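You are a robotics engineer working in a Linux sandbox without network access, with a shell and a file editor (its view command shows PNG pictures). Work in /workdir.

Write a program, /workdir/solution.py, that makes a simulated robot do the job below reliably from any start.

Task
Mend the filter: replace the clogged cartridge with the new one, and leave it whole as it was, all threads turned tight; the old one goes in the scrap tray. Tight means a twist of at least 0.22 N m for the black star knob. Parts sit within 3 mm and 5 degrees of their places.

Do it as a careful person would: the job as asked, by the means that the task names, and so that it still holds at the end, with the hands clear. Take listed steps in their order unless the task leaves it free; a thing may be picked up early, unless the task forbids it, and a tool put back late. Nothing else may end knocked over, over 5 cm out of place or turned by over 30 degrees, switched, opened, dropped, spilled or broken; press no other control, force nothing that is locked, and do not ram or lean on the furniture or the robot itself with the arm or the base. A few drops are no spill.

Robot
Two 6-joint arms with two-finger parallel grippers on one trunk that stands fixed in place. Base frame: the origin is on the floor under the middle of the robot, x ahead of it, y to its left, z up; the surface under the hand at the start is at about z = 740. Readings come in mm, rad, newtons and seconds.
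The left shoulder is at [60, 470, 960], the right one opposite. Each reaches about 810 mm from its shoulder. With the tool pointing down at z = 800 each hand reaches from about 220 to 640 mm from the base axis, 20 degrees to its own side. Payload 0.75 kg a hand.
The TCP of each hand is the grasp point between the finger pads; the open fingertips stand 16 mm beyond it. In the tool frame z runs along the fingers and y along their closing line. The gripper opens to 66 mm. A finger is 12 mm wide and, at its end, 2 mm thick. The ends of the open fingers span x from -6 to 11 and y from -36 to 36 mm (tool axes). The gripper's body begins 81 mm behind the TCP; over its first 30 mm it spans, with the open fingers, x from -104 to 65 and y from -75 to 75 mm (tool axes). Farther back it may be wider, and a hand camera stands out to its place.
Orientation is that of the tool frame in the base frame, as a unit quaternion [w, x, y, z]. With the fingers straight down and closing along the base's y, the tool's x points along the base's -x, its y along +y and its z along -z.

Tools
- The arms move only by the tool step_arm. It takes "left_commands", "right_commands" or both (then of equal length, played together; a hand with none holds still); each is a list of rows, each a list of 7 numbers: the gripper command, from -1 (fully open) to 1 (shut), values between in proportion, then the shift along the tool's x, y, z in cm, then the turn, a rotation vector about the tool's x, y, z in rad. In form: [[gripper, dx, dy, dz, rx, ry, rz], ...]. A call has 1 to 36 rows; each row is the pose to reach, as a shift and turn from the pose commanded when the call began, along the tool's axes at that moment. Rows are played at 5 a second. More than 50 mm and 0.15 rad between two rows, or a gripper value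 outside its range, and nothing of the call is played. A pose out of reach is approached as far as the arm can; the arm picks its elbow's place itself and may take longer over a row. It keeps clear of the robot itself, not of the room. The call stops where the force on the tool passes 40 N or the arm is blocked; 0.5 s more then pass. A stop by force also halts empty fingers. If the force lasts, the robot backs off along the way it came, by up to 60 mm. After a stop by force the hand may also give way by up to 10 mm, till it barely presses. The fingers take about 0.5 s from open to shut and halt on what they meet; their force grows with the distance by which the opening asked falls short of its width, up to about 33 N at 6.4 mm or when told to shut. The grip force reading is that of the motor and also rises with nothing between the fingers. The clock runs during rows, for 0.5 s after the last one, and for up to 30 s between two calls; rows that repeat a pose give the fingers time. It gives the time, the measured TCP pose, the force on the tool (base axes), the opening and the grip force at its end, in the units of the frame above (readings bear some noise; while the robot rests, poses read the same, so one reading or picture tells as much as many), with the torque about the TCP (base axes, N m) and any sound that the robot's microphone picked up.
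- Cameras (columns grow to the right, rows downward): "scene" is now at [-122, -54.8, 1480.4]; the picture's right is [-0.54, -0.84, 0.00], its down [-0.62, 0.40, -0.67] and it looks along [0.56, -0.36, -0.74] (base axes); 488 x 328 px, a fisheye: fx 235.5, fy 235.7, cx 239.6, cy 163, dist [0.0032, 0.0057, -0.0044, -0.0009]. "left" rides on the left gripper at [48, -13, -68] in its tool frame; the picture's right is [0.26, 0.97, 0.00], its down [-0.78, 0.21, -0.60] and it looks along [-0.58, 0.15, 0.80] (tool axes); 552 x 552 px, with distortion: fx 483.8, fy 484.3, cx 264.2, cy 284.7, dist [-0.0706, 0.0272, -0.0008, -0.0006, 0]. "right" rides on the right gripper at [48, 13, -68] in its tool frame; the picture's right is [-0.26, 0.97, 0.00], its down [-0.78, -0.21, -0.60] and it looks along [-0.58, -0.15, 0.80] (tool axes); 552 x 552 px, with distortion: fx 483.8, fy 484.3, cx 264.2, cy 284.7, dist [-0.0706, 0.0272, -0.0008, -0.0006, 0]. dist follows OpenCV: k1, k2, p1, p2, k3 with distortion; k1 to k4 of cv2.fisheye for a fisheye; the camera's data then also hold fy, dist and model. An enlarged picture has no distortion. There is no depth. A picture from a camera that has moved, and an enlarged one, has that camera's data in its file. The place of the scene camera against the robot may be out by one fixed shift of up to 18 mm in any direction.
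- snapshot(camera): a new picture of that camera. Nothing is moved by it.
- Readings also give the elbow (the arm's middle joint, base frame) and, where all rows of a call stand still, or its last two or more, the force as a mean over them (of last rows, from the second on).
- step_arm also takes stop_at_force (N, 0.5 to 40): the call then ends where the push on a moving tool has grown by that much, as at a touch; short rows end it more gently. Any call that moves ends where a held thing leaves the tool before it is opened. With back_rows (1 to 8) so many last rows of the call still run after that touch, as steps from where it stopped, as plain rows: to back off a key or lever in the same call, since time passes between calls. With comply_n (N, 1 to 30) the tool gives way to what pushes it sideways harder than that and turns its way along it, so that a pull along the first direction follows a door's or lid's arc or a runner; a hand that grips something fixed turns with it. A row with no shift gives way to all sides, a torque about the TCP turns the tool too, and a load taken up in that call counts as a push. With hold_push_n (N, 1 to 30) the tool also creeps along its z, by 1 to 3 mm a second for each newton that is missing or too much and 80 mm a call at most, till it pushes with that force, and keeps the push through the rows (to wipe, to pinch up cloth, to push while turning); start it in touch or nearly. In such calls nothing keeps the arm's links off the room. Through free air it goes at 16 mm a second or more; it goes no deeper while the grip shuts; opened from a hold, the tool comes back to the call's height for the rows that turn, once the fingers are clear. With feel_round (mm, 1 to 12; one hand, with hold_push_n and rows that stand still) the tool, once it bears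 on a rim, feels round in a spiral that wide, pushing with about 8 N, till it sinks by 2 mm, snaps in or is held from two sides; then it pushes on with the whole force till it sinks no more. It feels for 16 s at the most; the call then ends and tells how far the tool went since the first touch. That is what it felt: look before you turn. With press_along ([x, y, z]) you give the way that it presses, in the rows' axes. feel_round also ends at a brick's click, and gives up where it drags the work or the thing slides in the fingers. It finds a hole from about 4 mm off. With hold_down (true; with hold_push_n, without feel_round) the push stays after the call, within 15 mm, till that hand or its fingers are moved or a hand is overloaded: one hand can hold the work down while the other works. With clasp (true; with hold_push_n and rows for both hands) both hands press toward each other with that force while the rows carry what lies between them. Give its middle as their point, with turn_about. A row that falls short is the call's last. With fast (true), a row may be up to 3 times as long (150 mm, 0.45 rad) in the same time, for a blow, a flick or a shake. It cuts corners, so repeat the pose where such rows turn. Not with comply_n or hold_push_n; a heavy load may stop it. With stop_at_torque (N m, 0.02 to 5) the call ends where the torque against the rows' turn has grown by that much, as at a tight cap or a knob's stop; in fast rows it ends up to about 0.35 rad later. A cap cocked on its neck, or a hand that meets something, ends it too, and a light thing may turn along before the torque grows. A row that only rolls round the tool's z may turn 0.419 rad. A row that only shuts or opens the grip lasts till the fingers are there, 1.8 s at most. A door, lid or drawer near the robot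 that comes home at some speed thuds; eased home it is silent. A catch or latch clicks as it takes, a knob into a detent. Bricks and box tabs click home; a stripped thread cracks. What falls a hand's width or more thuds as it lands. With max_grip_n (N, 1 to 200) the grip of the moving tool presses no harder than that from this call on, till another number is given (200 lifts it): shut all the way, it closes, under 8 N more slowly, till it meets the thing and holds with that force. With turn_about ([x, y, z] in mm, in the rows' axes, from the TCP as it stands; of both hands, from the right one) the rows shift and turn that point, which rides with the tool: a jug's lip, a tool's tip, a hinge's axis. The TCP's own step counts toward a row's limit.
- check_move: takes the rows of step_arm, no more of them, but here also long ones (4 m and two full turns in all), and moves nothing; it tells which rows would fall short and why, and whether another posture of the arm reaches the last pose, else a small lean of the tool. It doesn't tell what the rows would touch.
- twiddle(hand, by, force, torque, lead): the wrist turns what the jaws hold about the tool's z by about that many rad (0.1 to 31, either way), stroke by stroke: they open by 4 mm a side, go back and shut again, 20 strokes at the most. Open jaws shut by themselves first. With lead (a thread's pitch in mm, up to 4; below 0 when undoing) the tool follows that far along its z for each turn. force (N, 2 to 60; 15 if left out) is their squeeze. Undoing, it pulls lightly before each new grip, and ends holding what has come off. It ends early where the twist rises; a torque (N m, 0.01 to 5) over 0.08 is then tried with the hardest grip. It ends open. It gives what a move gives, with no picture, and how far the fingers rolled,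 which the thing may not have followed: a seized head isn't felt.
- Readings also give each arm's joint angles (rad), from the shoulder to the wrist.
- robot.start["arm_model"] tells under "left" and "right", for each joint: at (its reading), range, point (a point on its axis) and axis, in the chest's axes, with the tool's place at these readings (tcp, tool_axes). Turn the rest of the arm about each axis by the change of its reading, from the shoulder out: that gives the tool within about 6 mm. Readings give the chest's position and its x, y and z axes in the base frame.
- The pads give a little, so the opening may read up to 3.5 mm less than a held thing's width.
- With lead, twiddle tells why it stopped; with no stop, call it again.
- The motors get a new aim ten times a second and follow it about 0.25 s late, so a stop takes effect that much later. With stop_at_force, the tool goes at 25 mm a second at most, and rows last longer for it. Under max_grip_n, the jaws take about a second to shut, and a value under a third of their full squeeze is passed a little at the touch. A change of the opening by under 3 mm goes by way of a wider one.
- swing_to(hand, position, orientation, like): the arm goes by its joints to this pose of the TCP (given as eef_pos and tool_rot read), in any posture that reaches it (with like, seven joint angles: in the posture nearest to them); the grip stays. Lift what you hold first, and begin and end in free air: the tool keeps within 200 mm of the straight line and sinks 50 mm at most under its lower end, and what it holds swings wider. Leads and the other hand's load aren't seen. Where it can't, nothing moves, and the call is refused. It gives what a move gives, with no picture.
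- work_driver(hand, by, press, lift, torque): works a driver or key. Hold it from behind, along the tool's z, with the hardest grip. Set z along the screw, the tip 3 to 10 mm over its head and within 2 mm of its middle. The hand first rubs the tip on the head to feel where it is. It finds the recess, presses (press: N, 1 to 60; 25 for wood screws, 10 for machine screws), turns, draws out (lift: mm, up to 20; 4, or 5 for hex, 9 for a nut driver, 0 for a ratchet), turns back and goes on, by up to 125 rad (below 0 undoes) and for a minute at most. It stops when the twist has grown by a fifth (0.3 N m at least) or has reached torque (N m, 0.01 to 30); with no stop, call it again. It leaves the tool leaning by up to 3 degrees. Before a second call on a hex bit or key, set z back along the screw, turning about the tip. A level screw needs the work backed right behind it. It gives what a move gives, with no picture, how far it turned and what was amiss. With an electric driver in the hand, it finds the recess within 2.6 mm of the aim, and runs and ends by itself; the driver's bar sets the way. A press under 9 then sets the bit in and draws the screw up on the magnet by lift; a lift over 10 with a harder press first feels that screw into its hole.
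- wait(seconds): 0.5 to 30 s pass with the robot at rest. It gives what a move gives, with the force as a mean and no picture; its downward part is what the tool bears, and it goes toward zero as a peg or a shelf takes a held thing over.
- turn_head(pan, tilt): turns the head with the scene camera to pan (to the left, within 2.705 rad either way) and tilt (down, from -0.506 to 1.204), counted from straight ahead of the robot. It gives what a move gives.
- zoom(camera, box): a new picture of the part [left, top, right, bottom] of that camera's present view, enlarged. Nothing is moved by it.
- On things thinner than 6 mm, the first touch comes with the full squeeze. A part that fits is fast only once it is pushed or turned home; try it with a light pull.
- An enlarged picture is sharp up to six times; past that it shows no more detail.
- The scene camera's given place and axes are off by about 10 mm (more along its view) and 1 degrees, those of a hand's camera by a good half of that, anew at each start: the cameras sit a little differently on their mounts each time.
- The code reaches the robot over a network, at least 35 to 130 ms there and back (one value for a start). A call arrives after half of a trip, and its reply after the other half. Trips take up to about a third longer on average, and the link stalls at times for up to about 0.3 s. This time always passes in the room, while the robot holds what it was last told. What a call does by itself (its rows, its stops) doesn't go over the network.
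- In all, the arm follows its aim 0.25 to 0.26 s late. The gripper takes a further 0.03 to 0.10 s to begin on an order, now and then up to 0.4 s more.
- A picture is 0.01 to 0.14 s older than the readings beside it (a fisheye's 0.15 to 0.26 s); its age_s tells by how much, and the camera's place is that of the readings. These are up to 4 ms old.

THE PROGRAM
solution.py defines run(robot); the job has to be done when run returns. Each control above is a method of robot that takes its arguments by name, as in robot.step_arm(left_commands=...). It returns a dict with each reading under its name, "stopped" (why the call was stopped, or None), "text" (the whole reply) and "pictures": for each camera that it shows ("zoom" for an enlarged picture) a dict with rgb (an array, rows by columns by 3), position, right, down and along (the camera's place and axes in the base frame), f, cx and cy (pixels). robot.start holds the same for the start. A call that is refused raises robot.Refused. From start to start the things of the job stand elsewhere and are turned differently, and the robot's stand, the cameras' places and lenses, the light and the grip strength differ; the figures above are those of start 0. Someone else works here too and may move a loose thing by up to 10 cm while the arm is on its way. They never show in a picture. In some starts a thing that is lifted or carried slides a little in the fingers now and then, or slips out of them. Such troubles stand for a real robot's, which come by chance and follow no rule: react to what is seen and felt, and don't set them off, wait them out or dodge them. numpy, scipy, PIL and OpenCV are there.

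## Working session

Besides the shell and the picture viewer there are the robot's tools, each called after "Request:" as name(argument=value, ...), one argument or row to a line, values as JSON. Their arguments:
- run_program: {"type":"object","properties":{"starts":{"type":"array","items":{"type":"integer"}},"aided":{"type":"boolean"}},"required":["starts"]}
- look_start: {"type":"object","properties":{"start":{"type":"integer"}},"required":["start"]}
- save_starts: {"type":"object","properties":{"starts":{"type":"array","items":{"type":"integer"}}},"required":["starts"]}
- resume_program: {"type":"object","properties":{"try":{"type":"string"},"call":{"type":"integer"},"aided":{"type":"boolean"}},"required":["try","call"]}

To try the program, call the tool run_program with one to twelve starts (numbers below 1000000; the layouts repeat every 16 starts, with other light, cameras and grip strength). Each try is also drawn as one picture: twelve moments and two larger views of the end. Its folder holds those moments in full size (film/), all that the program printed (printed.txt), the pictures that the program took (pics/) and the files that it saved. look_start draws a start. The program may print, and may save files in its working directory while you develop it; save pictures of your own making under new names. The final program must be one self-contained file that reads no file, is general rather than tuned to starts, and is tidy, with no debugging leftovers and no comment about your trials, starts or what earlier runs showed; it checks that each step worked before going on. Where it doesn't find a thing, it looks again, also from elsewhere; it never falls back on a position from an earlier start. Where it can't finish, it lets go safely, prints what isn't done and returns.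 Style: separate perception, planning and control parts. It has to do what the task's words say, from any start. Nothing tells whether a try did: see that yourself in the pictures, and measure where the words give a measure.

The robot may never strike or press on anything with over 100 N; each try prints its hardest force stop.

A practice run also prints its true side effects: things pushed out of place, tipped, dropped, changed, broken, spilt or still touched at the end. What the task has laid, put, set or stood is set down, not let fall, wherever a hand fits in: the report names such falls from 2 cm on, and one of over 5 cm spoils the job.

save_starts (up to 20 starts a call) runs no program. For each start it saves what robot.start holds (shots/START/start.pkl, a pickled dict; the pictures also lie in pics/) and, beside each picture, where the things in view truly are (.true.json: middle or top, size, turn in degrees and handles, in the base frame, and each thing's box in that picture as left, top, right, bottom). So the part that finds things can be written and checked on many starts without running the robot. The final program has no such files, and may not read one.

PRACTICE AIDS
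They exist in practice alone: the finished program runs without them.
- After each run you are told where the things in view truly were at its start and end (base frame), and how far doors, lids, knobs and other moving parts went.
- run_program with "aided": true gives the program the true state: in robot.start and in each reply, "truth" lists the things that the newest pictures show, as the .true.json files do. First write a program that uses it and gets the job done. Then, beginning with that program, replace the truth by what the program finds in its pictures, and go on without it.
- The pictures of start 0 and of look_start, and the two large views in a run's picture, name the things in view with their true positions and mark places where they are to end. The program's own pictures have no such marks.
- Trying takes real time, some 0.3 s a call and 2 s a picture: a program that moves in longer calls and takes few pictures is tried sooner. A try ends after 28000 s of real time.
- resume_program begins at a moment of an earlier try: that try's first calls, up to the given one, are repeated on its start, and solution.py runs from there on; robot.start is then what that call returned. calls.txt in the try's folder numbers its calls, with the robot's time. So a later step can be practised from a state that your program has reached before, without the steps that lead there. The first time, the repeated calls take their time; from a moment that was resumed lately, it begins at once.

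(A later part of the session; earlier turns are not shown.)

```bash
cd /workdir; ls -R runs/002_start0; head -c 1500 runs/002_start0/printed.txt; cat runs/002_start0/calls.txt
```

```text
runs/002_start0:
calls.txt
film
film.png
leaf.png
leaf0.png
leaf1.png
leaf2.png
leaf3.png
pics
printed.txt
scene.png
solution.py
z0.png

runs/002_start0/film:
00_0s.png
01_0s.png
02_0s.png
03_5s.png
04_5s.png
05_5s.png
06_5s.png
07_5s.png
08_5s.png
09_7s.png
10_7s.png
11_7s.png

runs/002_start0/pics:
000_left.json
000_left.png
000_right.json
000_right.png
000_scene.json
000_scene.png
004_scene.json
004_scene.png
005_zoom.json
005_zoom.png
007_right.json
007_right.png
008_zoom.json
008_zoom.png
009_zoom.json
009_zoom.png
010_zoom.json
010_zoom.png
011_zoom.json
011_zoom.png
['Refused', 'start']
clock: 1.9
left_eef_pos: [301.6, 348.3, 1043.8]
left_tool_rot: [-0.013, 0.002, 1.0, 0.006]
left_ft_force: [3.7, -2.7, 1.2]
left_wrist_torque: [0.07, 0.07, -0.02]
left_width: 66.0
left_gripper_force: 0.0
left_joint angles: [0.466, -0.271, 0.0, 1.913, 0.002, 1.529, 0.461]
left_elbow: [39.9, 480.1, 1265.0]
right_eef_pos: [313.4, -164.7, 1083.8]
right_tool_rot: [-0.004, 0.0, 1.0, -0.004]
right_ft_force: [1.0, -0.1, -0.2]
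right_wrist_torque: [-0.01, -0.04, -0.01]
right_width: 66.0
right_gripper_force: 0.1
right_joint angles: [0.878, 0.14, 0.0, 1.314, 0.002, 1.698, 0.876]
right_elbow: [125.2, -392.0, 1249.0]
chest position: [-0.1, -0.1, 960.0]
chest axes: [[1.0, 0.0, 0.0], [0.0, 1.0, 0.0], [0.0, 0.0, 1.0]]
head pan, tilt: [-0.572, 0.836]
clock: 3.4
left_eef_pos: [301.3, 348.8, 1043.4]
left_tool_rot: [-0.013, 0.001, 1.0, 0.006]
left_ft_force: [2.7, -1.6, 0.5]
left_wrist_torque: [0.07, 0.11, 0.04]
left_width: 66.0
left_gripper_force: 0.1
left_joint angles: [0.464, -0.272, 0.0, 1.916, 0.002, 1.529, 0.461]
left_elbow: [39.0, 479.9, 1264.9]
right_eef_pos: [301.6, -417.9, 1044.7]
right_tool_rot: [-0.013, -0.002, 1.0, -0.002]
right_ft_force: [3.4, -0.3, 2.0]
right_wrist_torque: [0.03, 0.09, 0.0]
right_width: 66.0
right_gripper_force: 0.0
right_joint angles: [0.211, -0.349, 0.0, 1.981, 0.002, 1.538, 0.206]
right_elbow: [14.1, -480.1, 1262.0]
chest position: [-0.1, -0.1, 960.0]
chest axes: [[1.0, -0.0001, 0.0], [0.0001, 1.0, 0.0], [0.0, 0.0, 1.0]]
head pan, tilt: [-0.571 1.9 s swing_to
2 3.4 s swing_to
3 4.9 s turn_head
4 5.0 s snapshot
5 5.1 s zoom
6 6.7 s swing_to
7 6.8 s snapshot
8 6.9 s zoom
9 7.0 s zoom
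10 7.1 s zoom
11 7.2 s zoom
```

```bash
cd /workdir/runs/002_start0; python3 -c "
import cv2,numpy as np
ims=[cv2.imread(f'leaf{i}.png') for i in range(4)]
m=np.vstack([np.hstack(ims[:2]),np.hstack(ims[2:])])
cv2.imwrite('../../tmp/a.png',np.hstack([m[::-1,::-1],np.vstack([cv2.resize(cv2.imread('z0.png'),(552,552)),cv2.imread('leaf.png')[::-1,::-1]])]))
"
```

```text
(no output)
```

View /workdir/tmp/a.png

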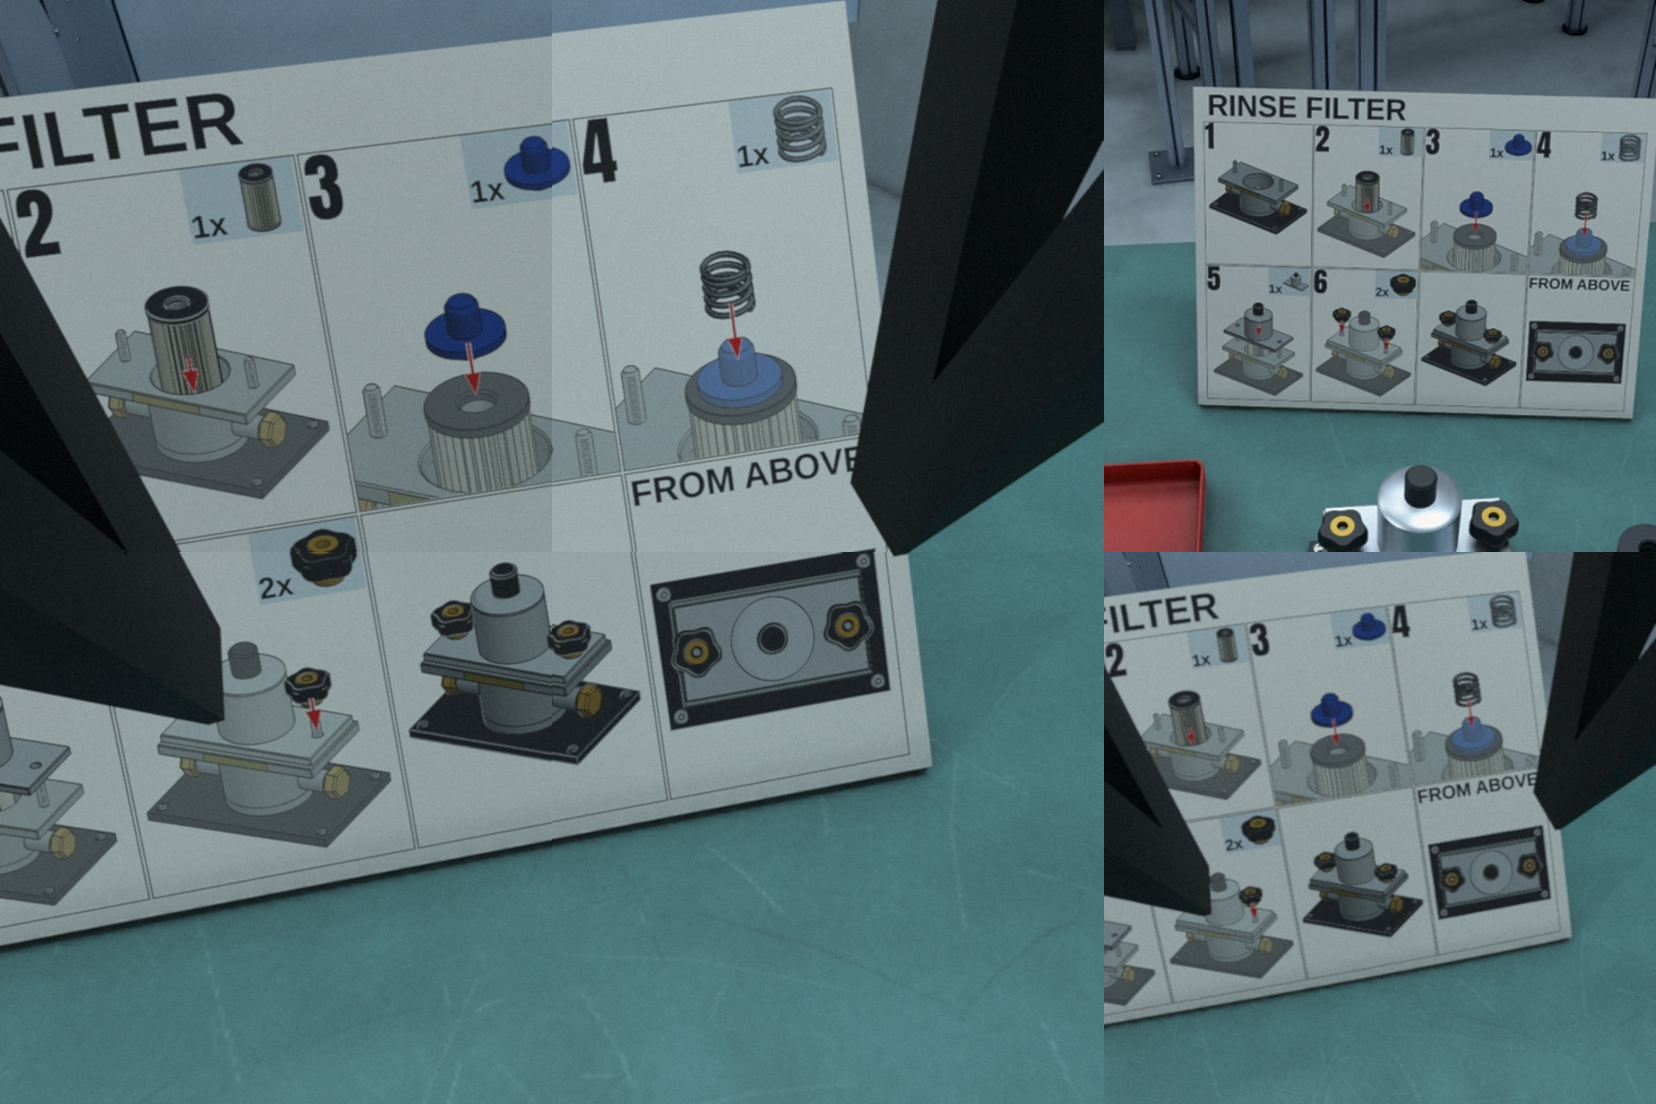

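```bash
cd /workdir; python3 -c "
import pickle,json,numpy as np
for i in range(16):
    d=pickle.load(open(f'shots/{i}/start.pkl','rb'))
    T=json.load(open(f'shots/{i}/pics/000_scene.true.json'))['things']
    am=d['arm_model']
    sl=np.array(am['left']['point'][1]); sr=np.array(am['right']['point'][1])
    h=[t for t in T if t['name']=='filter hood'][0]['centre']; c=[t for t in T if t['name']=='cartridge'][0]['centre']
    h=np.array(h[:2]);c=np.array(c[:2])
    dd=lambda s,p:int(np.linalg.norm(s[:2]-p))
    print(i,sl,sr,d['chest position'],'F',h,'L:',[dd(sl,h+[0,k]) for k in(58,0,-58)],'R:',[dd(sr,h+[0,k]) for k in(58,0,-58)],'cart',dd(sl,c),dd(sr,c),'tray',dd(sl,h+[80,250]),dd(sr,h+[80,250]))
    p=d['pictures']
    print('     ',[ (k,p[k]['f'],p[k]['cx'],p[k]['cy'],p[k]['rgb'].shape[:2],list(map(float,p[k]['dist']))) for k in ('left',)], d['left_width'],d['right_width'], p['scene']['f'])
"
```

```text
0 [ 60. 470.   0.] [  60. -470.    0.] [-0.1, -0.1, 960.0] F [365. -80.] L: [578, 628, 680] R: [541, 495, 450] cart 777 350 tray 488 746
      [('left', 483.8, 264.2, 284.7, (552, 552), [-0.0706, 0.0272, -0.0008, -0.0006, 0.0])] 66.0 66.0 235.5
1 [ 60. 470.   0.] [  60. -470.    0.] [0.1, 0.1, 959.9] F [315.  70.] L: [426, 474, 524] R: [650, 597, 545] cart 680 368 tray 367 858
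      [('left', 483.8, 264.2, 284.7, (552, 552), [-0.0706, 0.0272, -0.0008, -0.0006, 0.0])] 66.0 66.0 235.5
2 [ 60. 470.   0.] [  60. -470.    0.] [-0.0, 0.1, 960.0] F [315.  20.] L: [467, 517, 568] R: [604, 552, 501] cart 734 413 tray 390 812
      [('left', 483.8, 264.2, 284.7, (552, 552), [-0.0706, 0.0272, -0.0008, -0.0006, 0.0])] 66.0 66.0 235.5
3 [ 60. 470.   0.] [  60. -470.    0.] [-0.1, 0.0, 959.9] F [415.  70.] L: [492, 534, 579] R: [695, 646, 598] cart 750 441 tray 460 901
      [('left', 483.8, 264.2, 284.7, (552, 552), [-0.0706, 0.0272, -0.0008, -0.0006, 0.0])] 65.9 65.9 235.5
4 [ 60. 470.   0.] [  60. -470.    0.] [0.0, -0.1, 960.1] F [465. -80.] L: [637, 683, 730] R: [603, 562, 523] cart 686 421 tray 570 803
      [('left', 483.8, 264.2, 284.7, (552, 552), [-0.0706, 0.0272, -0.0008, -0.0006, 0.0])] 66.0 66.0 235.5
5 [ 60. 470.   0.] [  60. -470.    0.] [-0.0, 0.2, 960.1] F [315.  70.] L: [426, 474, 524] R: [650, 597, 545] cart 736 428 tray 367 858
      [('left', 483.8, 264.2, 284.7, (552, 552), [-0.0706, 0.0272, -0.0008, -0.0006, 0.0])] 66.0 66.0 235.5
6 [ 60. 470.   0.] [  60. -470.    0.] [-0.1, -0.0, 960.0] F [415. -30.] L: [566, 613, 661] R: [611, 565, 521] cart 710 364 tray 501 815
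      [('left', 483.8, 264.2, 284.7, (552, 552), [-0.0706, 0.0272, -0.0008, -0.0006, 0.0])] 66.0 66.0 235.5
7 [ 60. 470.   0.] [  60. -470.    0.] [-0.1, -0.0, 959.8] F [415.  70.] L: [492, 534, 579] R: [695, 646, 598] cart 638 418 tray 460 901
      [('left', 483.8, 264.2, 284.7, (552, 552), [-0.0706, 0.0272, -0.0008, -0.0006, 0.0])] 65.9 65.9 235.5
8 [ 60. 470.   0.] [  60. -470.    0.] [0.1, -0.1, 960.0] F [415.  70.] L: [492, 534, 579] R: [695, 646, 598] cart 843 461 tray 460 901
      [('left', 483.8, 264.2, 284.7, (552, 552), [-0.0706, 0.0272, -0.0008, -0.0006, 0.0])] 66.0 66.0 235.5
9 [ 60. 470.   0.] [  60. -470.    0.] [0.0, 0.2, 959.9] F [365. -30.] L: [537, 585, 635] R: [583, 535, 488] cart 742 460 tray 459 790
      [('left', 483.8, 264.2, 284.7, (552, 552), [-0.0706, 0.0272, -0.0008, -0.0006, 0.0])] 65.9 65.9 235.5
10 [ 60. 470.   0.] [  60. -470.    0.] [-0.1, -0.1, 960.1] F [365. -30.] L: [537, 585, 635] R: [583, 535, 488] cart 825 517 tray 459 790
      [('left', 483.8, 264.2, 284.7, (552, 552), [-0.0706, 0.0272, -0.0008, -0.0006, 0.0])] 65.9 65.9 235.5
11 [ 60. 470.   0.] [  60. -470.    0.] [0.0, 0.0, 960.1] F [315.  20.] L: [467, 517, 568] R: [604, 552, 501] cart 703 308 tray 390 812
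      [('left', 483.8, 264.2, 284.7, (552, 552), [-0.0706, 0.0272, -0.0008, -0.0006, 0.0])] 65.9 65.9 235.5
12 [ 60. 470.   0.] [  60. -470.    0.] [0.0, -0.2, 960.0] F [365.  20.] L: [496, 543, 592] R: [627, 577, 528] cart 860 451 tray 433 834
      [('left', 483.8, 264.2, 284.7, (552, 552), [-0.0706, 0.0272, -0.0008, -0.0006, 0.0])] 66.1 66.1 235.5
13 [ 60. 470.   0.] [  60. -470.    0.] [0.0, 0.2, 960.1] F [465.  70.] L: [530, 569, 611] R: [722, 675, 629] cart 632 504 tray 507 926
      [('left', 483.8, 264.2, 284.7, (552, 552), [-0.0706, 0.0272, -0.0008, -0.0006, 0.0])] 66.0 66.0 235.5
14 [ 60. 470.   0.] [  60. -470.    0.] [-0.0, -0.1, 960.1] F [315.  20.] L: [467, 517, 568] R: [604, 552, 501] cart 792 365 tray 390 812
      [('left', 483.8, 264.2, 284.7, (552, 552), [-0.0706, 0.0272, -0.0008, -0.0006, 0.0])] 66.0 66.0 235.5
15 [ 60. 470.   0.] [  60. -470.    0.] [0.1, -0.1, 959.9] F [315.  20.] L: [467, 517, 568] R: [604, 552, 501] cart 608 625 tray 390 812
      [('left', 483.8, 264.2, 284.7, (552, 552), [-0.0706, 0.0272, -0.0008, -0.0006, 0.0])] 66.0 66.0 235.5
```

```bash
cd /workdir; cat > ex.py <<'EOF'
import numpy as np, cv2, pickle, time
from scipy.spatial.transform import Rotation as Rot
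np.set_printoptions(precision=2,suppress=True,linewidth=160)
def R_of(q): return Rot.from_quat([q[1],q[2],q[3],q[0]]).as_matrix()
def q_of(R):
    x,y,z,w=Rot.from_matrix(R).as_quat(); return [float(w),float(x),float(y),float(z)]
DOWN=np.diag([-1.,1,-1])
def Rz(d): return Rot.from_euler('z',d,degrees=True).as_matrix()
def Ry(d): return Rot.from_euler('y',d,degrees=True).as_matrix()
def Rx(d): return Rot.from_euler('x',d,degrees=True).as_matrix()
class X:
    def __init__(s,robot):
        s.r=robot; s.last=robot.start; s.g={'left':-1,'right':-1}; s.log=[]; s.pics={}
    def up(s,r):
        if 'left_eef_pos' in r: s.last=r
        return r
    def pose(s,h): return np.array(s.last[h+'_eef_pos']),R_of(s.last[h+'_tool_rot'])
    def show(s,h,tag=''):
        r=s.last; p,R=s.pose(h)
        print(tag,'t',r['clock'],p,'z',R[:,2]*57.3,'F',r[h+'_ft_force'],'T',r[h+'_wrist_torque'],'w',r[h+'_width'],r[h+'_gripper_force'],r['stopped'] or '')
    def swing(s,h,p,R):
        try: s.up(s.r.swing_to(hand=h,position=list(map(float,p)),orientation=q_of(R)))
        except s.r.Refused as e: print('refused',e)
    def rows(s,h,rows,**k):
        return s.up(s.r.step_arm(**{h+'_commands':[[float(v) for v in r] for r in rows]},**k))
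    def move(s,h,p,R=None,g=None,step=25,hold=1,**k):
        p0,R0=s.pose(h)
        if g is not None: s.g[h]=g
        d=R0.T@(np.array(p)-p0); w=np.zeros(3) if R is None else Rot.from_matrix(R0.T@R).as_rotvec()
        n=int(max(1,np.ceil(np.linalg.norm(d)/step),np.ceil(np.linalg.norm(w)/0.13)))
        rows=[[s.g[h],*(d/10*i/n),*(w*i/n)] for i in range(1,n+1)]
        return s.rows(h,rows+[rows[-1]]*hold,**k)
    def rel(s,h,d,**k): return s.move(h,s.pose(h)[0]+d,**k)
    def grip(s,h,g,**k):
        s.g[h]=g; return s.rows(h,[[g,0,0,0,0,0,0]]*2,**k)
    def snap(s,c,name,box=None):
        r=s.r.snapshot(camera=c) if box is None else s.r.zoom(camera=c,box=box)
        p=dict(r['pictures'][c if box is None else 'zoom']); cv2.imwrite(name+'.png',p['rgb'][:,:,::-1])
        p['read']={k:v for k,v in s.last.items() if k not in('pictures','text','arm_model')}; p['truth']=r.get('truth')
        pickle.dump(p,open(name+'.pkl','wb')); return p
    def scene_at(s,P,name,half=40):
        c=s.r.snapshot(camera='scene')['pictures']['scene'] if 'sc' not in s.pics else s.pics['sc']
        s.pics['sc']=c
        d=np.array(P)-c['position']; v=np.array([d@c['right'],d@c['down'],d@c['along']]); r=np.hypot(*v[:2]); th=np.arctan2(r,v[2])
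        u=c['cx']+c['f']*th*v[0]/r; w=c['cy']+c['f']*th*v[1]/r
        return s.snap('scene',name,[int(u-half),int(w-half),int(u+half),int(w+half)])
    def truth(s,name,r=None):
        t=(r or s.last)['truth']; t=t['things'] if isinstance(t,dict) else t
        return [x for x in t if x['name']==name]
EOF
cat > mk.sh <<'EOF'
#!/bin/bash
# exploration: ex.py + stdin -> solution.py
cat /workdir/ex.py - > /workdir/solution.py
EOF
chmod +x mk.sh; ./mk.sh <<'EOF'
def run(robot):
    x=X(robot); print(robot.start['truth'])
    F=np.array([315,20,0.])
    x.swing('right',[250,-380,1000],DOWN)
    x.swing('left',[250,380,1000],DOWN)
    robot.turn_head(pan=0.05,tilt=1.0)
    x.scene_at(F+[0,0,820],'s0')
    h='left'
    for i,(yaw,tilt,d,z) in enumerate([(0,0,0,960),(0,-30,60,900),(-50,-30,70,880),(-90,-40,110,850),(-50,35,-20,960),(40,0,40,930),(-130,0,30,930)]):
        R=Rz(yaw)@Ry(tilt)@DOWN
        p=F+Rz(yaw)@[-d-60*(tilt<=0),0,0]+[0,0,z]
        x.swing(h,p,R); x.show(h)
        x.snap(h,'v%d'%i)
    t=time.time(); r=x.rel(h,[0,0,20]); print(time.time()-t,r.keys(),r['pictures'].keys(),r['text'][-300:])
    print(robot.check_move(left_commands=[[-1,0,0,-5,0,0,0],[-1,30,0,-5,0,0,0],[-1,-30,0,-5,0,0,0]]))
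EOF
```

```text
(no output)
```

Request:
run_program(
  starts=[2],
  aided=true,
)

```text
start 2: the program ran to its end; ended at 22 s after 21 calls; force stops 0; side effects: none; picture: runs/003_start2/film.png
truly, at the start (base frame, mm): cartridge middle [370.0, -196.0, 782.0], turned -43.0 degrees; filter hood middle [315.0, 20.0, 853.0], turned -90.0 degrees; black star knob middle [315.0, 78.0, 830.0], turned -90.0 degrees; black star knob middle [315.0, -38.0, 830.0], turned -90.0 degrees; scrap top [395.0, 270.0, 744.0], turned -90.0 degrees; scrap tray middle [395.0, 270.0, 755.0], turned -90.0 degrees; leaflet middle [650.0, 29.0, 873.0], turned -96.0 degrees
truly, at the end (base frame, mm): cartridge middle [370.0, -196.0, 782.0], turned -43.0 degrees; filter hood middle [315.0, 20.0, 853.0], turned -90.0 degrees; black star knob middle [315.0, 78.0, 830.0], turned -90.0 degrees; black star knob middle [315.0, -38.0, 830.0], turned -90.0 degrees; scrap top [395.0, 270.0, 744.0], turned -90.0 degrees; scrap tray middle [395.0, 270.0, 755.0], turned -90.0 degrees; leaflet middle [650.0, 29.0, 873.0], turned -96.0 degrees
.93] F [0.6, -1.0, 1.0] T [0.05, -0.05, 0.09] w 66.0 0.0 
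refused it found no way there; nothing moved
 t 13.7 [316.5 188.7 850.1] z [  0.51 -36.79 -43.93] F [0.6, -1.0, 1.0] T [0.05, -0.05, 0.09] w 66.0 0.0 
 t 17.4 [239.2 -41.2 922.6] z [  0.09   0.76 -57.29] F [-2.9, 7.0, -1.6] T [-0.13, -0.08, -0.01] w 66.0 0.1 
 t 20.8 [371.2  90.1 907.2] z [ -1.88   2.16 -57.23] F [5.0, -5.7, -0.9] T [0.12, 0.07, 0.02] w 66.0 0.1 
1.236523151397705 dict_keys(['stopped', 'text', 'clock', 'left_eef_pos', 'left_tool_rot', 'left_ft_force', 'left_wrist_torque', 'left_width', 'left_gripper_force', 'left_joint angles', 'left_elbow', 'right_eef_pos', 'right_tool_rot', 'right_ft_force', 'right_wrist_torque', 'right_width', 'right_gripper_force', 'right_joint angles', 'right_elbow', "left joints allow a turn about the tool's z of", 'chest position', 'chest axes', 'head pan, tilt', 'truth', 'pictures']) dict_keys([]) .1
right_joint angles: [0.445, -0.463, 0.0, 2.232, 0.0, 1.391, 0.445]
right_elbow: [-12.9, -505.0, 1254.9]
left joints allow a turn about the tool's z of: [1.571, -4.363]
chest position: [-0.0, 0.1, 960.0]
chest axes: [[1.0, 0.0, 0.0], [0.0, 1.0, 0.0], [0.0, 0.0, 1.0]]
head pan, tilt: [0.051, 1.002]
{'stopped': None, 'text': 'left hand would fall short: row 3 (row 3: the arm is stretched; short by 121.0 mm and 0.0 rad; no clear posture reaches the last pose from here)', 'left hand would fall short': 'row 3 (row 3: the arm is stretched; short by 121.0 mm and 0.0 rad; no clear posture reaches the last pose from here)', 'truth': [{'name': 'cartridge', 'centre': [370.0, -196.0, 782.0], 'size': [50.0, 50.0, 85.0], 'yaw': -43.0, 'tilt': 0, 'foot_top_z': [740.0, 825.0]}, {'name': 'filter hood', 'centre': [315.0, 20.0, 853.0], 'size': [142.0, 72.0, 86.0], 'yaw': -90.0, 'tilt': 0, 'foot_top_z': [810.0, 896.0]}, {'name': 'black star knob', 'centre':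 [315.0, 78.0, 830.0], 'size': [38.0, 37.0, 23.0], 'yaw': -90.0, 'tilt': 0, 'foot_top_z': [818.0, 841.0]}, {'name': 'black star knob', 'centre': [315.0, -38.0, 830.0], 'size': [38.0, 37.0, 23.0], 'yaw': -90.0, 'tilt': 0, 'foot_top_z': [818.0, 841.0]}, {'name': 'scrap', 'top': [395.0, 270.0, 744.0], 'size': [144.0, 104.0], 'yaw': -90.0}, {'name': 'scrap tray', 'centre': [395.0, 270.0, 755.0], 'size': [150.0, 110.0, 30.0], 'yaw': -90.0, 'tilt': 0, 'foot_top_z': [740.0, 770.0]}, {'name': 'leaflet', 'centre': [650.0, 29.0, 873.0], 'size': [420.0, 193.0, 265.0], 'yaw': -96.0, 'tilt': 0, 'foot_top_z': [740.0, 1005.0]}], 'pictures': {}}
```

```bash
cd /workdir; cat > mont.py <<'EOF'
import cv2,numpy as np,sys,glob
# mont.py out cols size files...
out=sys.argv[1]; cols=int(sys.argv[2]); S=int(sys.argv[3]); fs=sys.argv[4:]
ims=[]
for f in fs:
    im=cv2.imread(f); k=S/max(im.shape[:2]); im=cv2.resize(im,None,fx=k,fy=k,interpolation=cv2.INTER_AREA if k<1 else cv2.INTER_CUBIC)
    c=np.zeros((S,S,3),np.uint8); c[:im.shape[0],:im.shape[1]]=im[:S,:S]
    cv2.putText(c,f.split('/')[-1][:-4],(4,14),0,0.5,(0,255,255),1); ims.append(c)
while len(ims)%cols: ims.append(np.zeros((S,S,3),np.uint8))
cv2.imwrite(out,np.vstack([np.hstack(ims[i:i+cols]) for i in range(0,len(ims),cols)]))
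EOF
cd runs/003_start2; python3 ../../mont.py ../../tmp/a.png 3 552 s0.png v0.png v1.png v2.png v3.png v5.png v6.png film/11*.png
```

```text
(no output)
```

View /workdir/tmp/a.png

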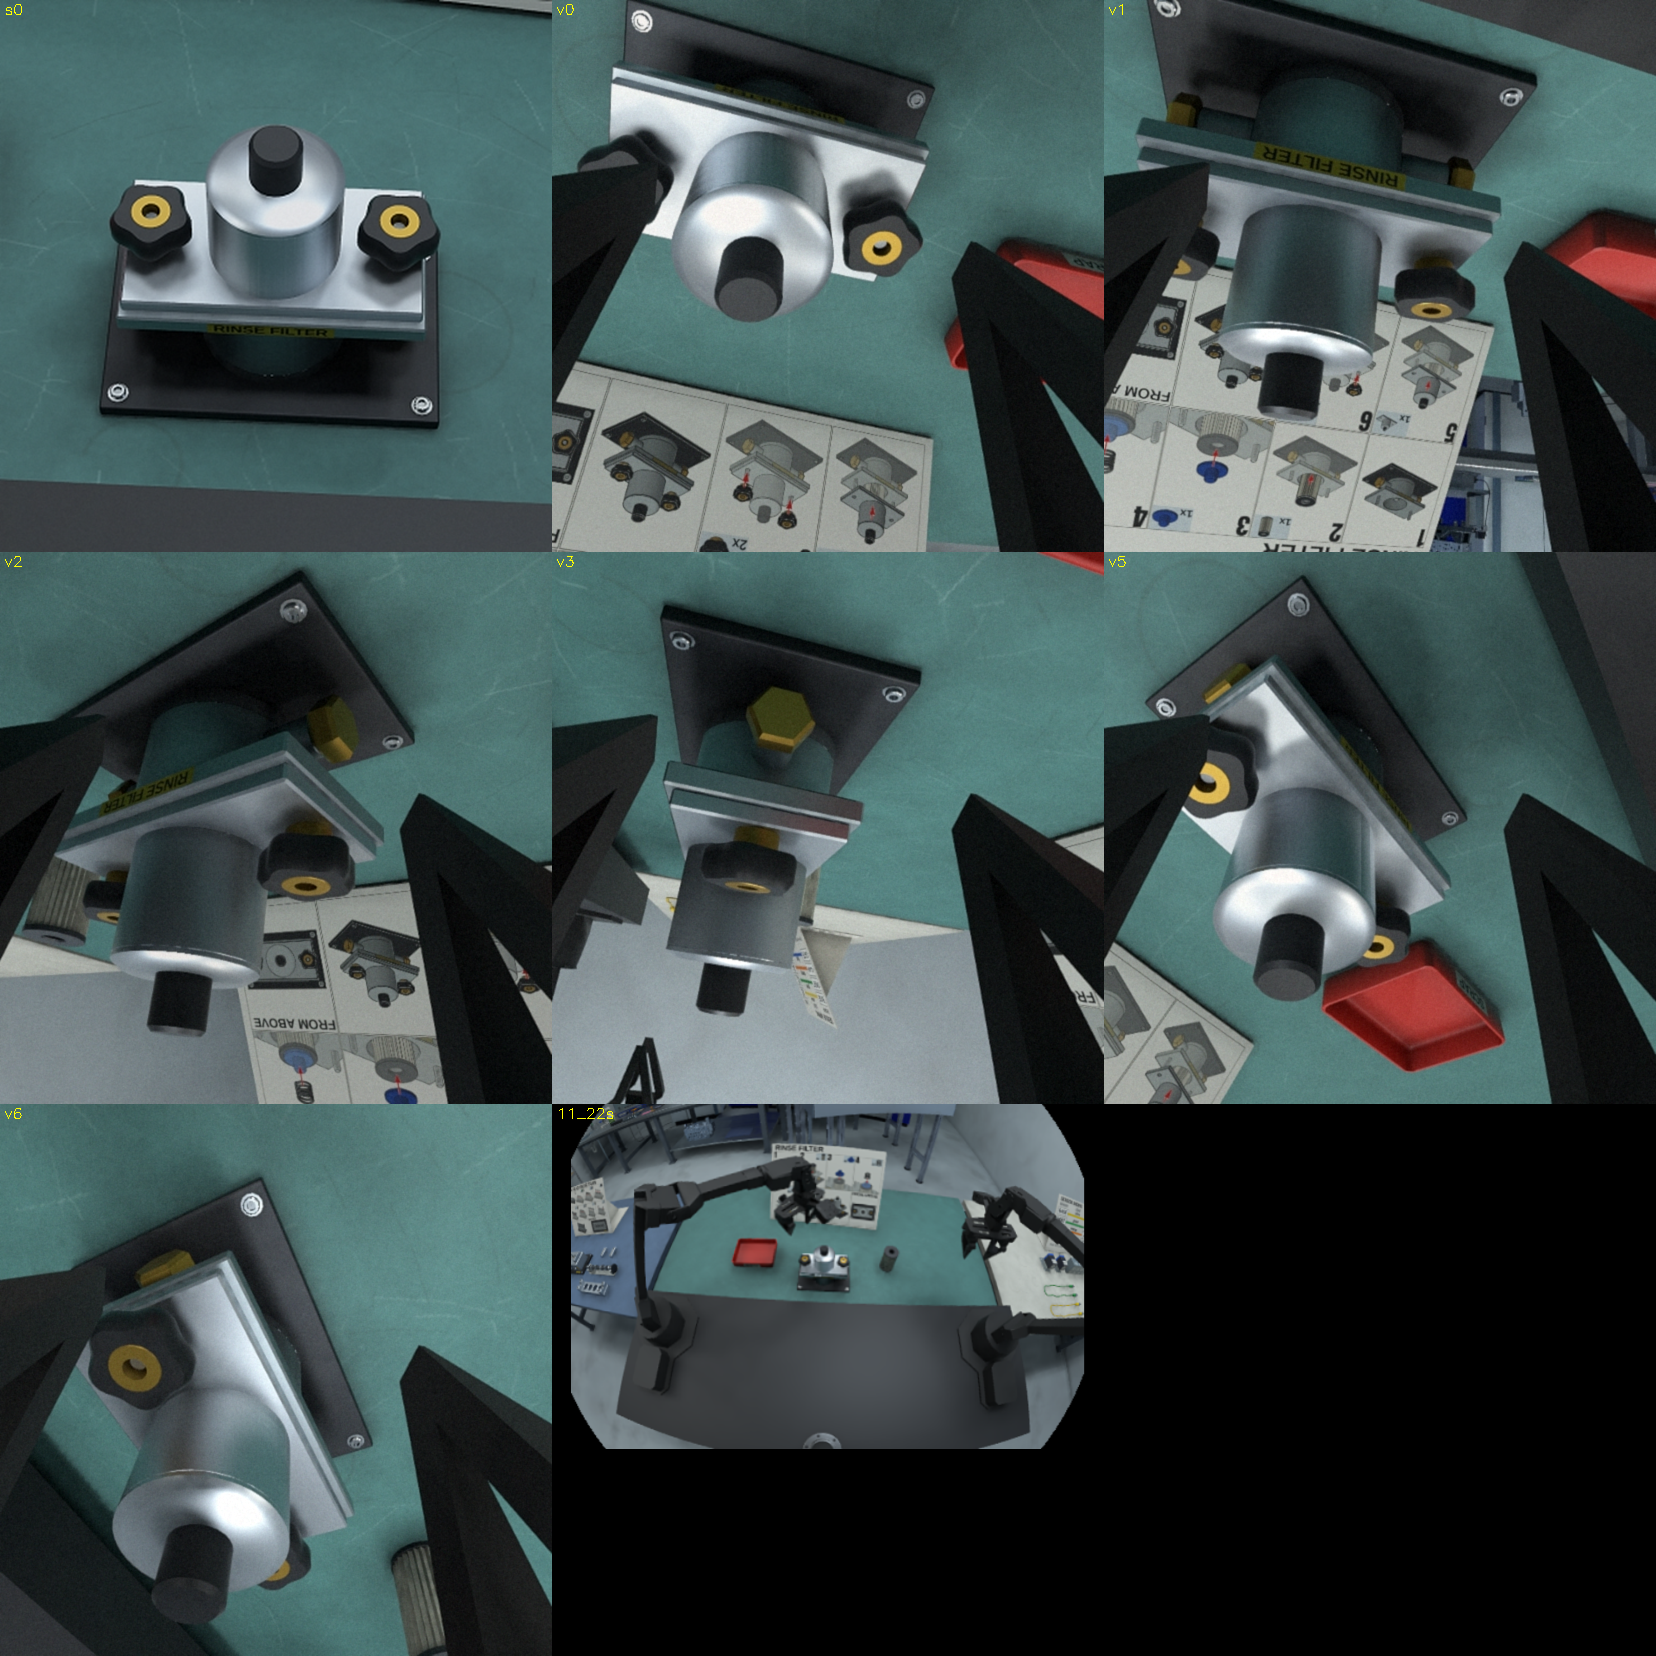

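```bash
cd /workdir; python3 mont.py tmp/a.png 4 400 shots/{1,2,3,4,5,6,7,8}/pics/000_left.png shots/{1,2,3,4,5,6,7,8}/pics/000_right.png
```

```text
(no output)
```

View /workdir/tmp/a.png

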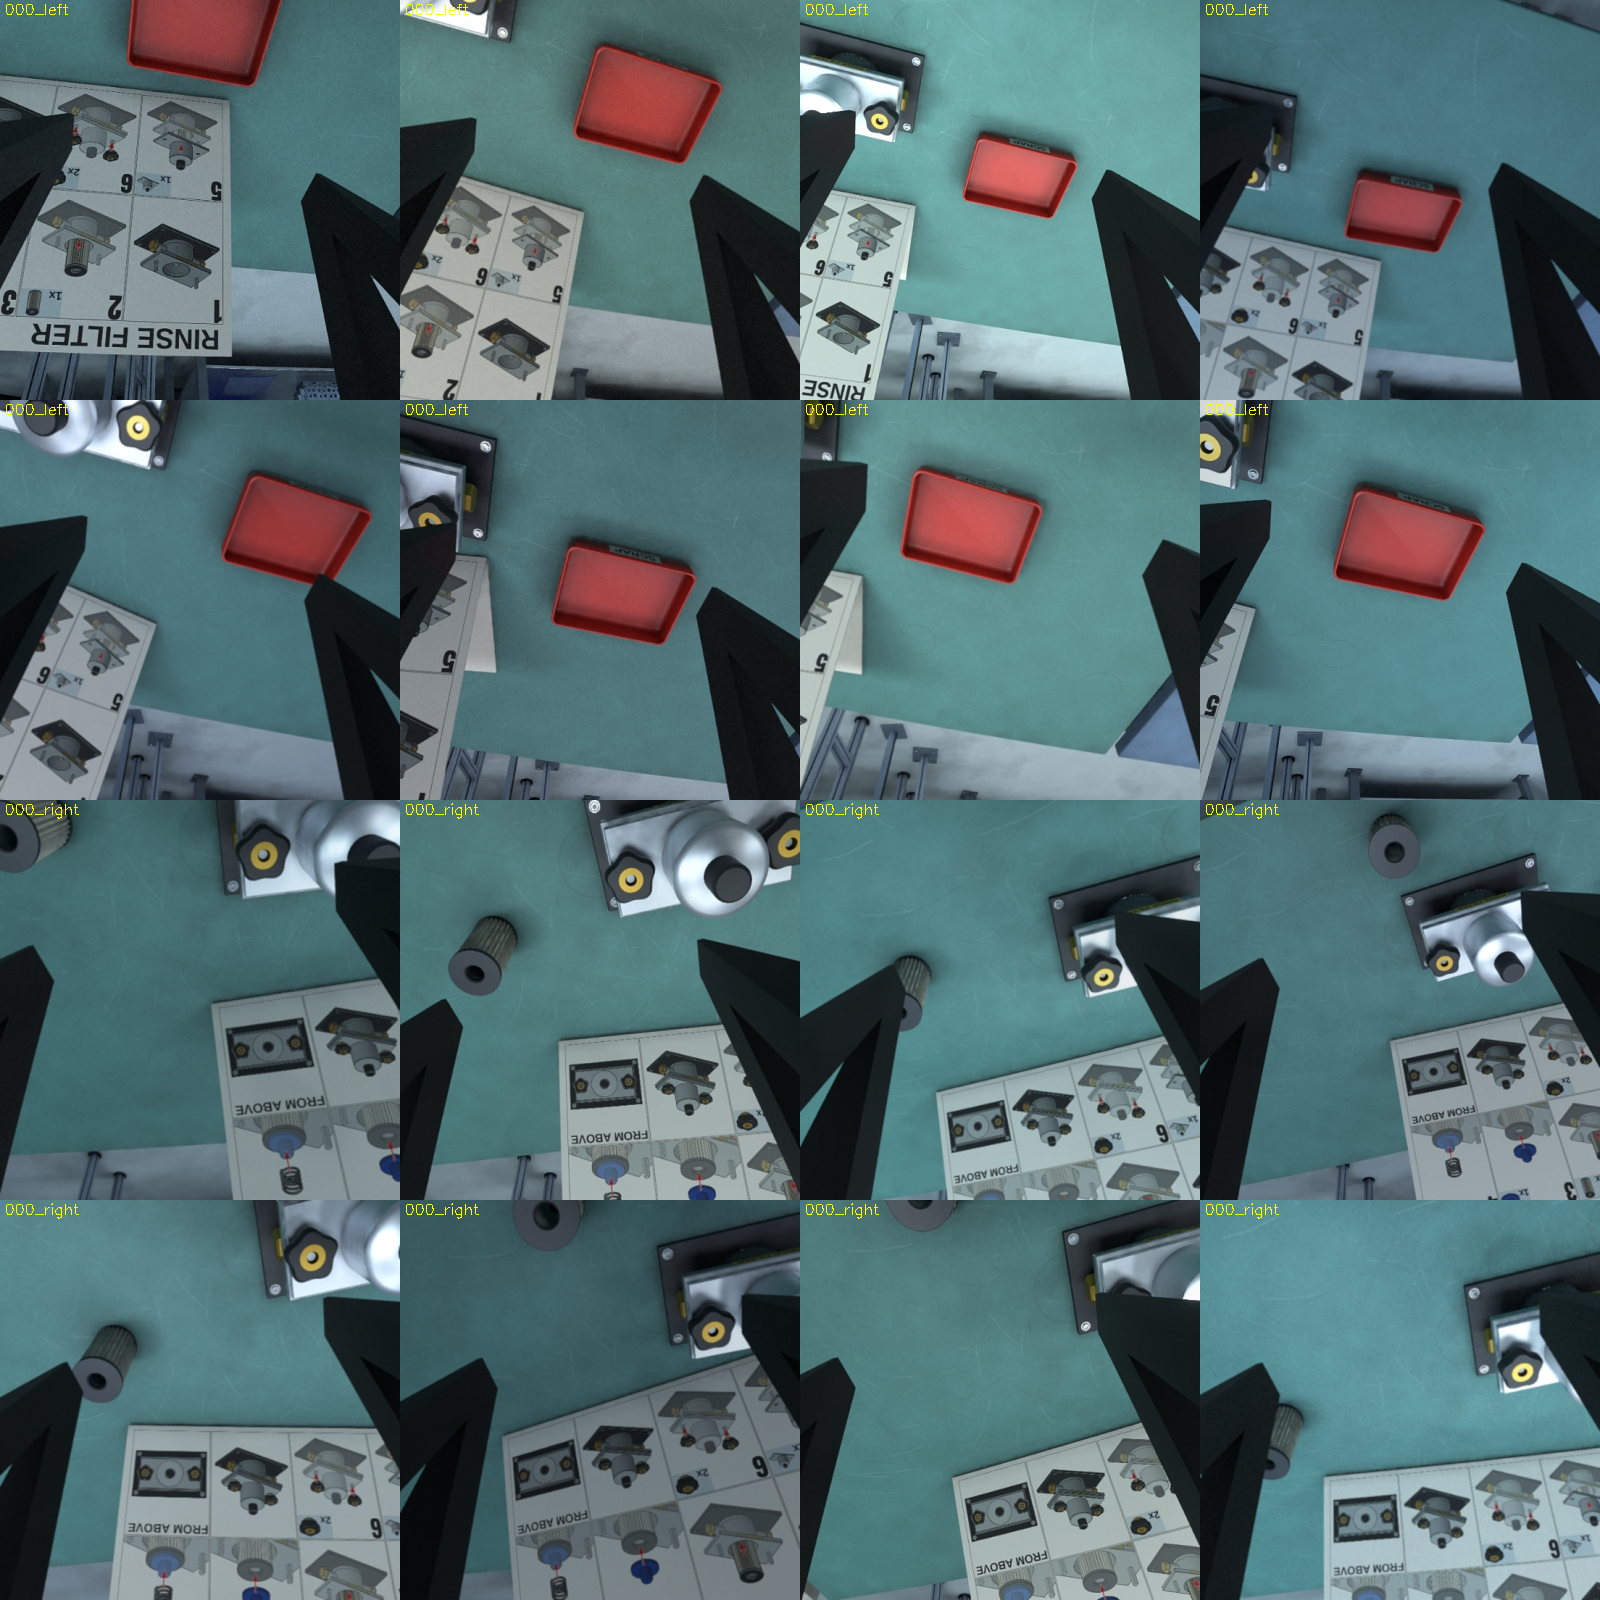

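```bash
cd /workdir; ./mk.sh <<'EOF'
def run(robot):
    x=X(robot)
    F=np.array([t for t in robot.start['truth'] if t['name']=='filter hood'][0]['centre'])*[1,1,0]
    x.swing('right',[330,-450,900],Rz(0)@Ry(25)@DOWN)
    x.swing('left',[330,470,900],Rz(0)@Ry(25)@DOWN)
    for g in (-1,-0.3,0.4,1):
        x.up(robot.step_arm(left_commands=[[g,0,0,0,0,0,0]]*3,right_commands=[[g,0,0,0,0,0,0]]*3))
        x.show('left');x.show('right')
        for h in ('left','right'): x.snap(h,'f_%s_%02d'%(h,round(x.last[h+'_width'])))
EOF
```

```text
(no output)
```

Request:
run_program(
  starts=[0],
  aided=true,
)

```text
start 0: the program ran to its end; ended at 10 s after 14 calls; force stops 0; side effects: none; picture: runs/004_start0/film.png
truly, at the start (base frame, mm): cartridge middle [337.0, -256.0, 782.0], turned -34.0 degrees; filter hood middle [365.0, -80.0, 853.0], turned -90.0 degrees; black star knob middle [365.0, -22.0, 830.0], turned -90.0 degrees; black star knob middle [365.0, -138.0, 830.0], turned -90.0 degrees; scrap top [445.0, 170.0, 744.0], turned -90.0 degrees; scrap tray middle [445.0, 170.0, 755.0], turned -90.0 degrees; leaflet middle [660.0, -113.0, 873.0], turned -97.0 degrees
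truly, at the end (base frame, mm): cartridge middle [337.0, -256.0, 782.0], turned -34.0 degrees; filter hood middle [365.0, -80.0, 853.0], turned -90.0 degrees; black star knob middle [365.0, -22.0, 830.0], turned -90.0 degrees; black star knob middle [365.0, -138.0, 830.0], turned -90.0 degrees; scrap top [445.0, 170.0, 744.0], turned -90.0 degrees; scrap tray middle [445.0, 170.0, 755.0], turned -90.0 degrees
 t 4.9 [328.5 469.  891.8] z [-25.98   0.11 -51.07] F [4.3, 0.0, -0.7] T [0.0, 0.09, 0.03] w 66.0 0.1 
 t 4.9 [ 330.  -449.9  898.9] z [-24.28   0.   -51.9 ] F [-1.1, -0.2, 0.3] T [0.01, -0.01, -0.04] w 66.0 0.0 
 t 6.5 [328.2 469.1 891.8] z [-25.98  -0.03 -51.07] F [3.1, -0.6, -0.3] T [0.01, 0.04, 0.03] w 43.0 0.1 
 t 6.5 [ 329.8 -449.9  898.7] z [-24.38   0.   -51.85] F [-0.3, 0.2, 0.6] T [0.02, -0.03, 0.02] w 43.0 0.1 
 t 8.3 [328.  469.2 891.8] z [-25.98   0.08 -51.07] F [3.4, 0.4, -0.6] T [-0.01, 0.09, 0.0] w 20.0 0.1 
 t 8.3 [ 329.6 -450.   898.5] z [-24.38   0.   -51.85] F [-1.8, -0.3, 0.4] T [0.03, -0.06, 0.02] w 20.0 0.2 
 t 9.9 [327.9 469.4 892. ] z [-25.98   0.08 -51.07] F [2.0, 0.5, -0.5] T [0.01, 0.05, 0.04] w 0.0 26.2 
 t 9.9 [ 329.4 -450.   898.5] z [-24.48   0.   -51.81] F [-1.5, -1.5, -0.1] T [0.07, -0.06, 0.0] w 0.0 25.8
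```

```bash
cd /workdir/runs/004_start0; python3 - <<'EOF'
import cv2,numpy as np,glob
for f in glob.glob('f_*.png'):
    im=cv2.imread(f); cv2.imwrite('../../tmp/'+f,(255*(im/255.)**0.55).astype(np.uint8))
EOF
cd ../..; python3 mont.py tmp/a.png 4 480 tmp/f_left*.png tmp/f_right*.png
```

```text
(no output)
```

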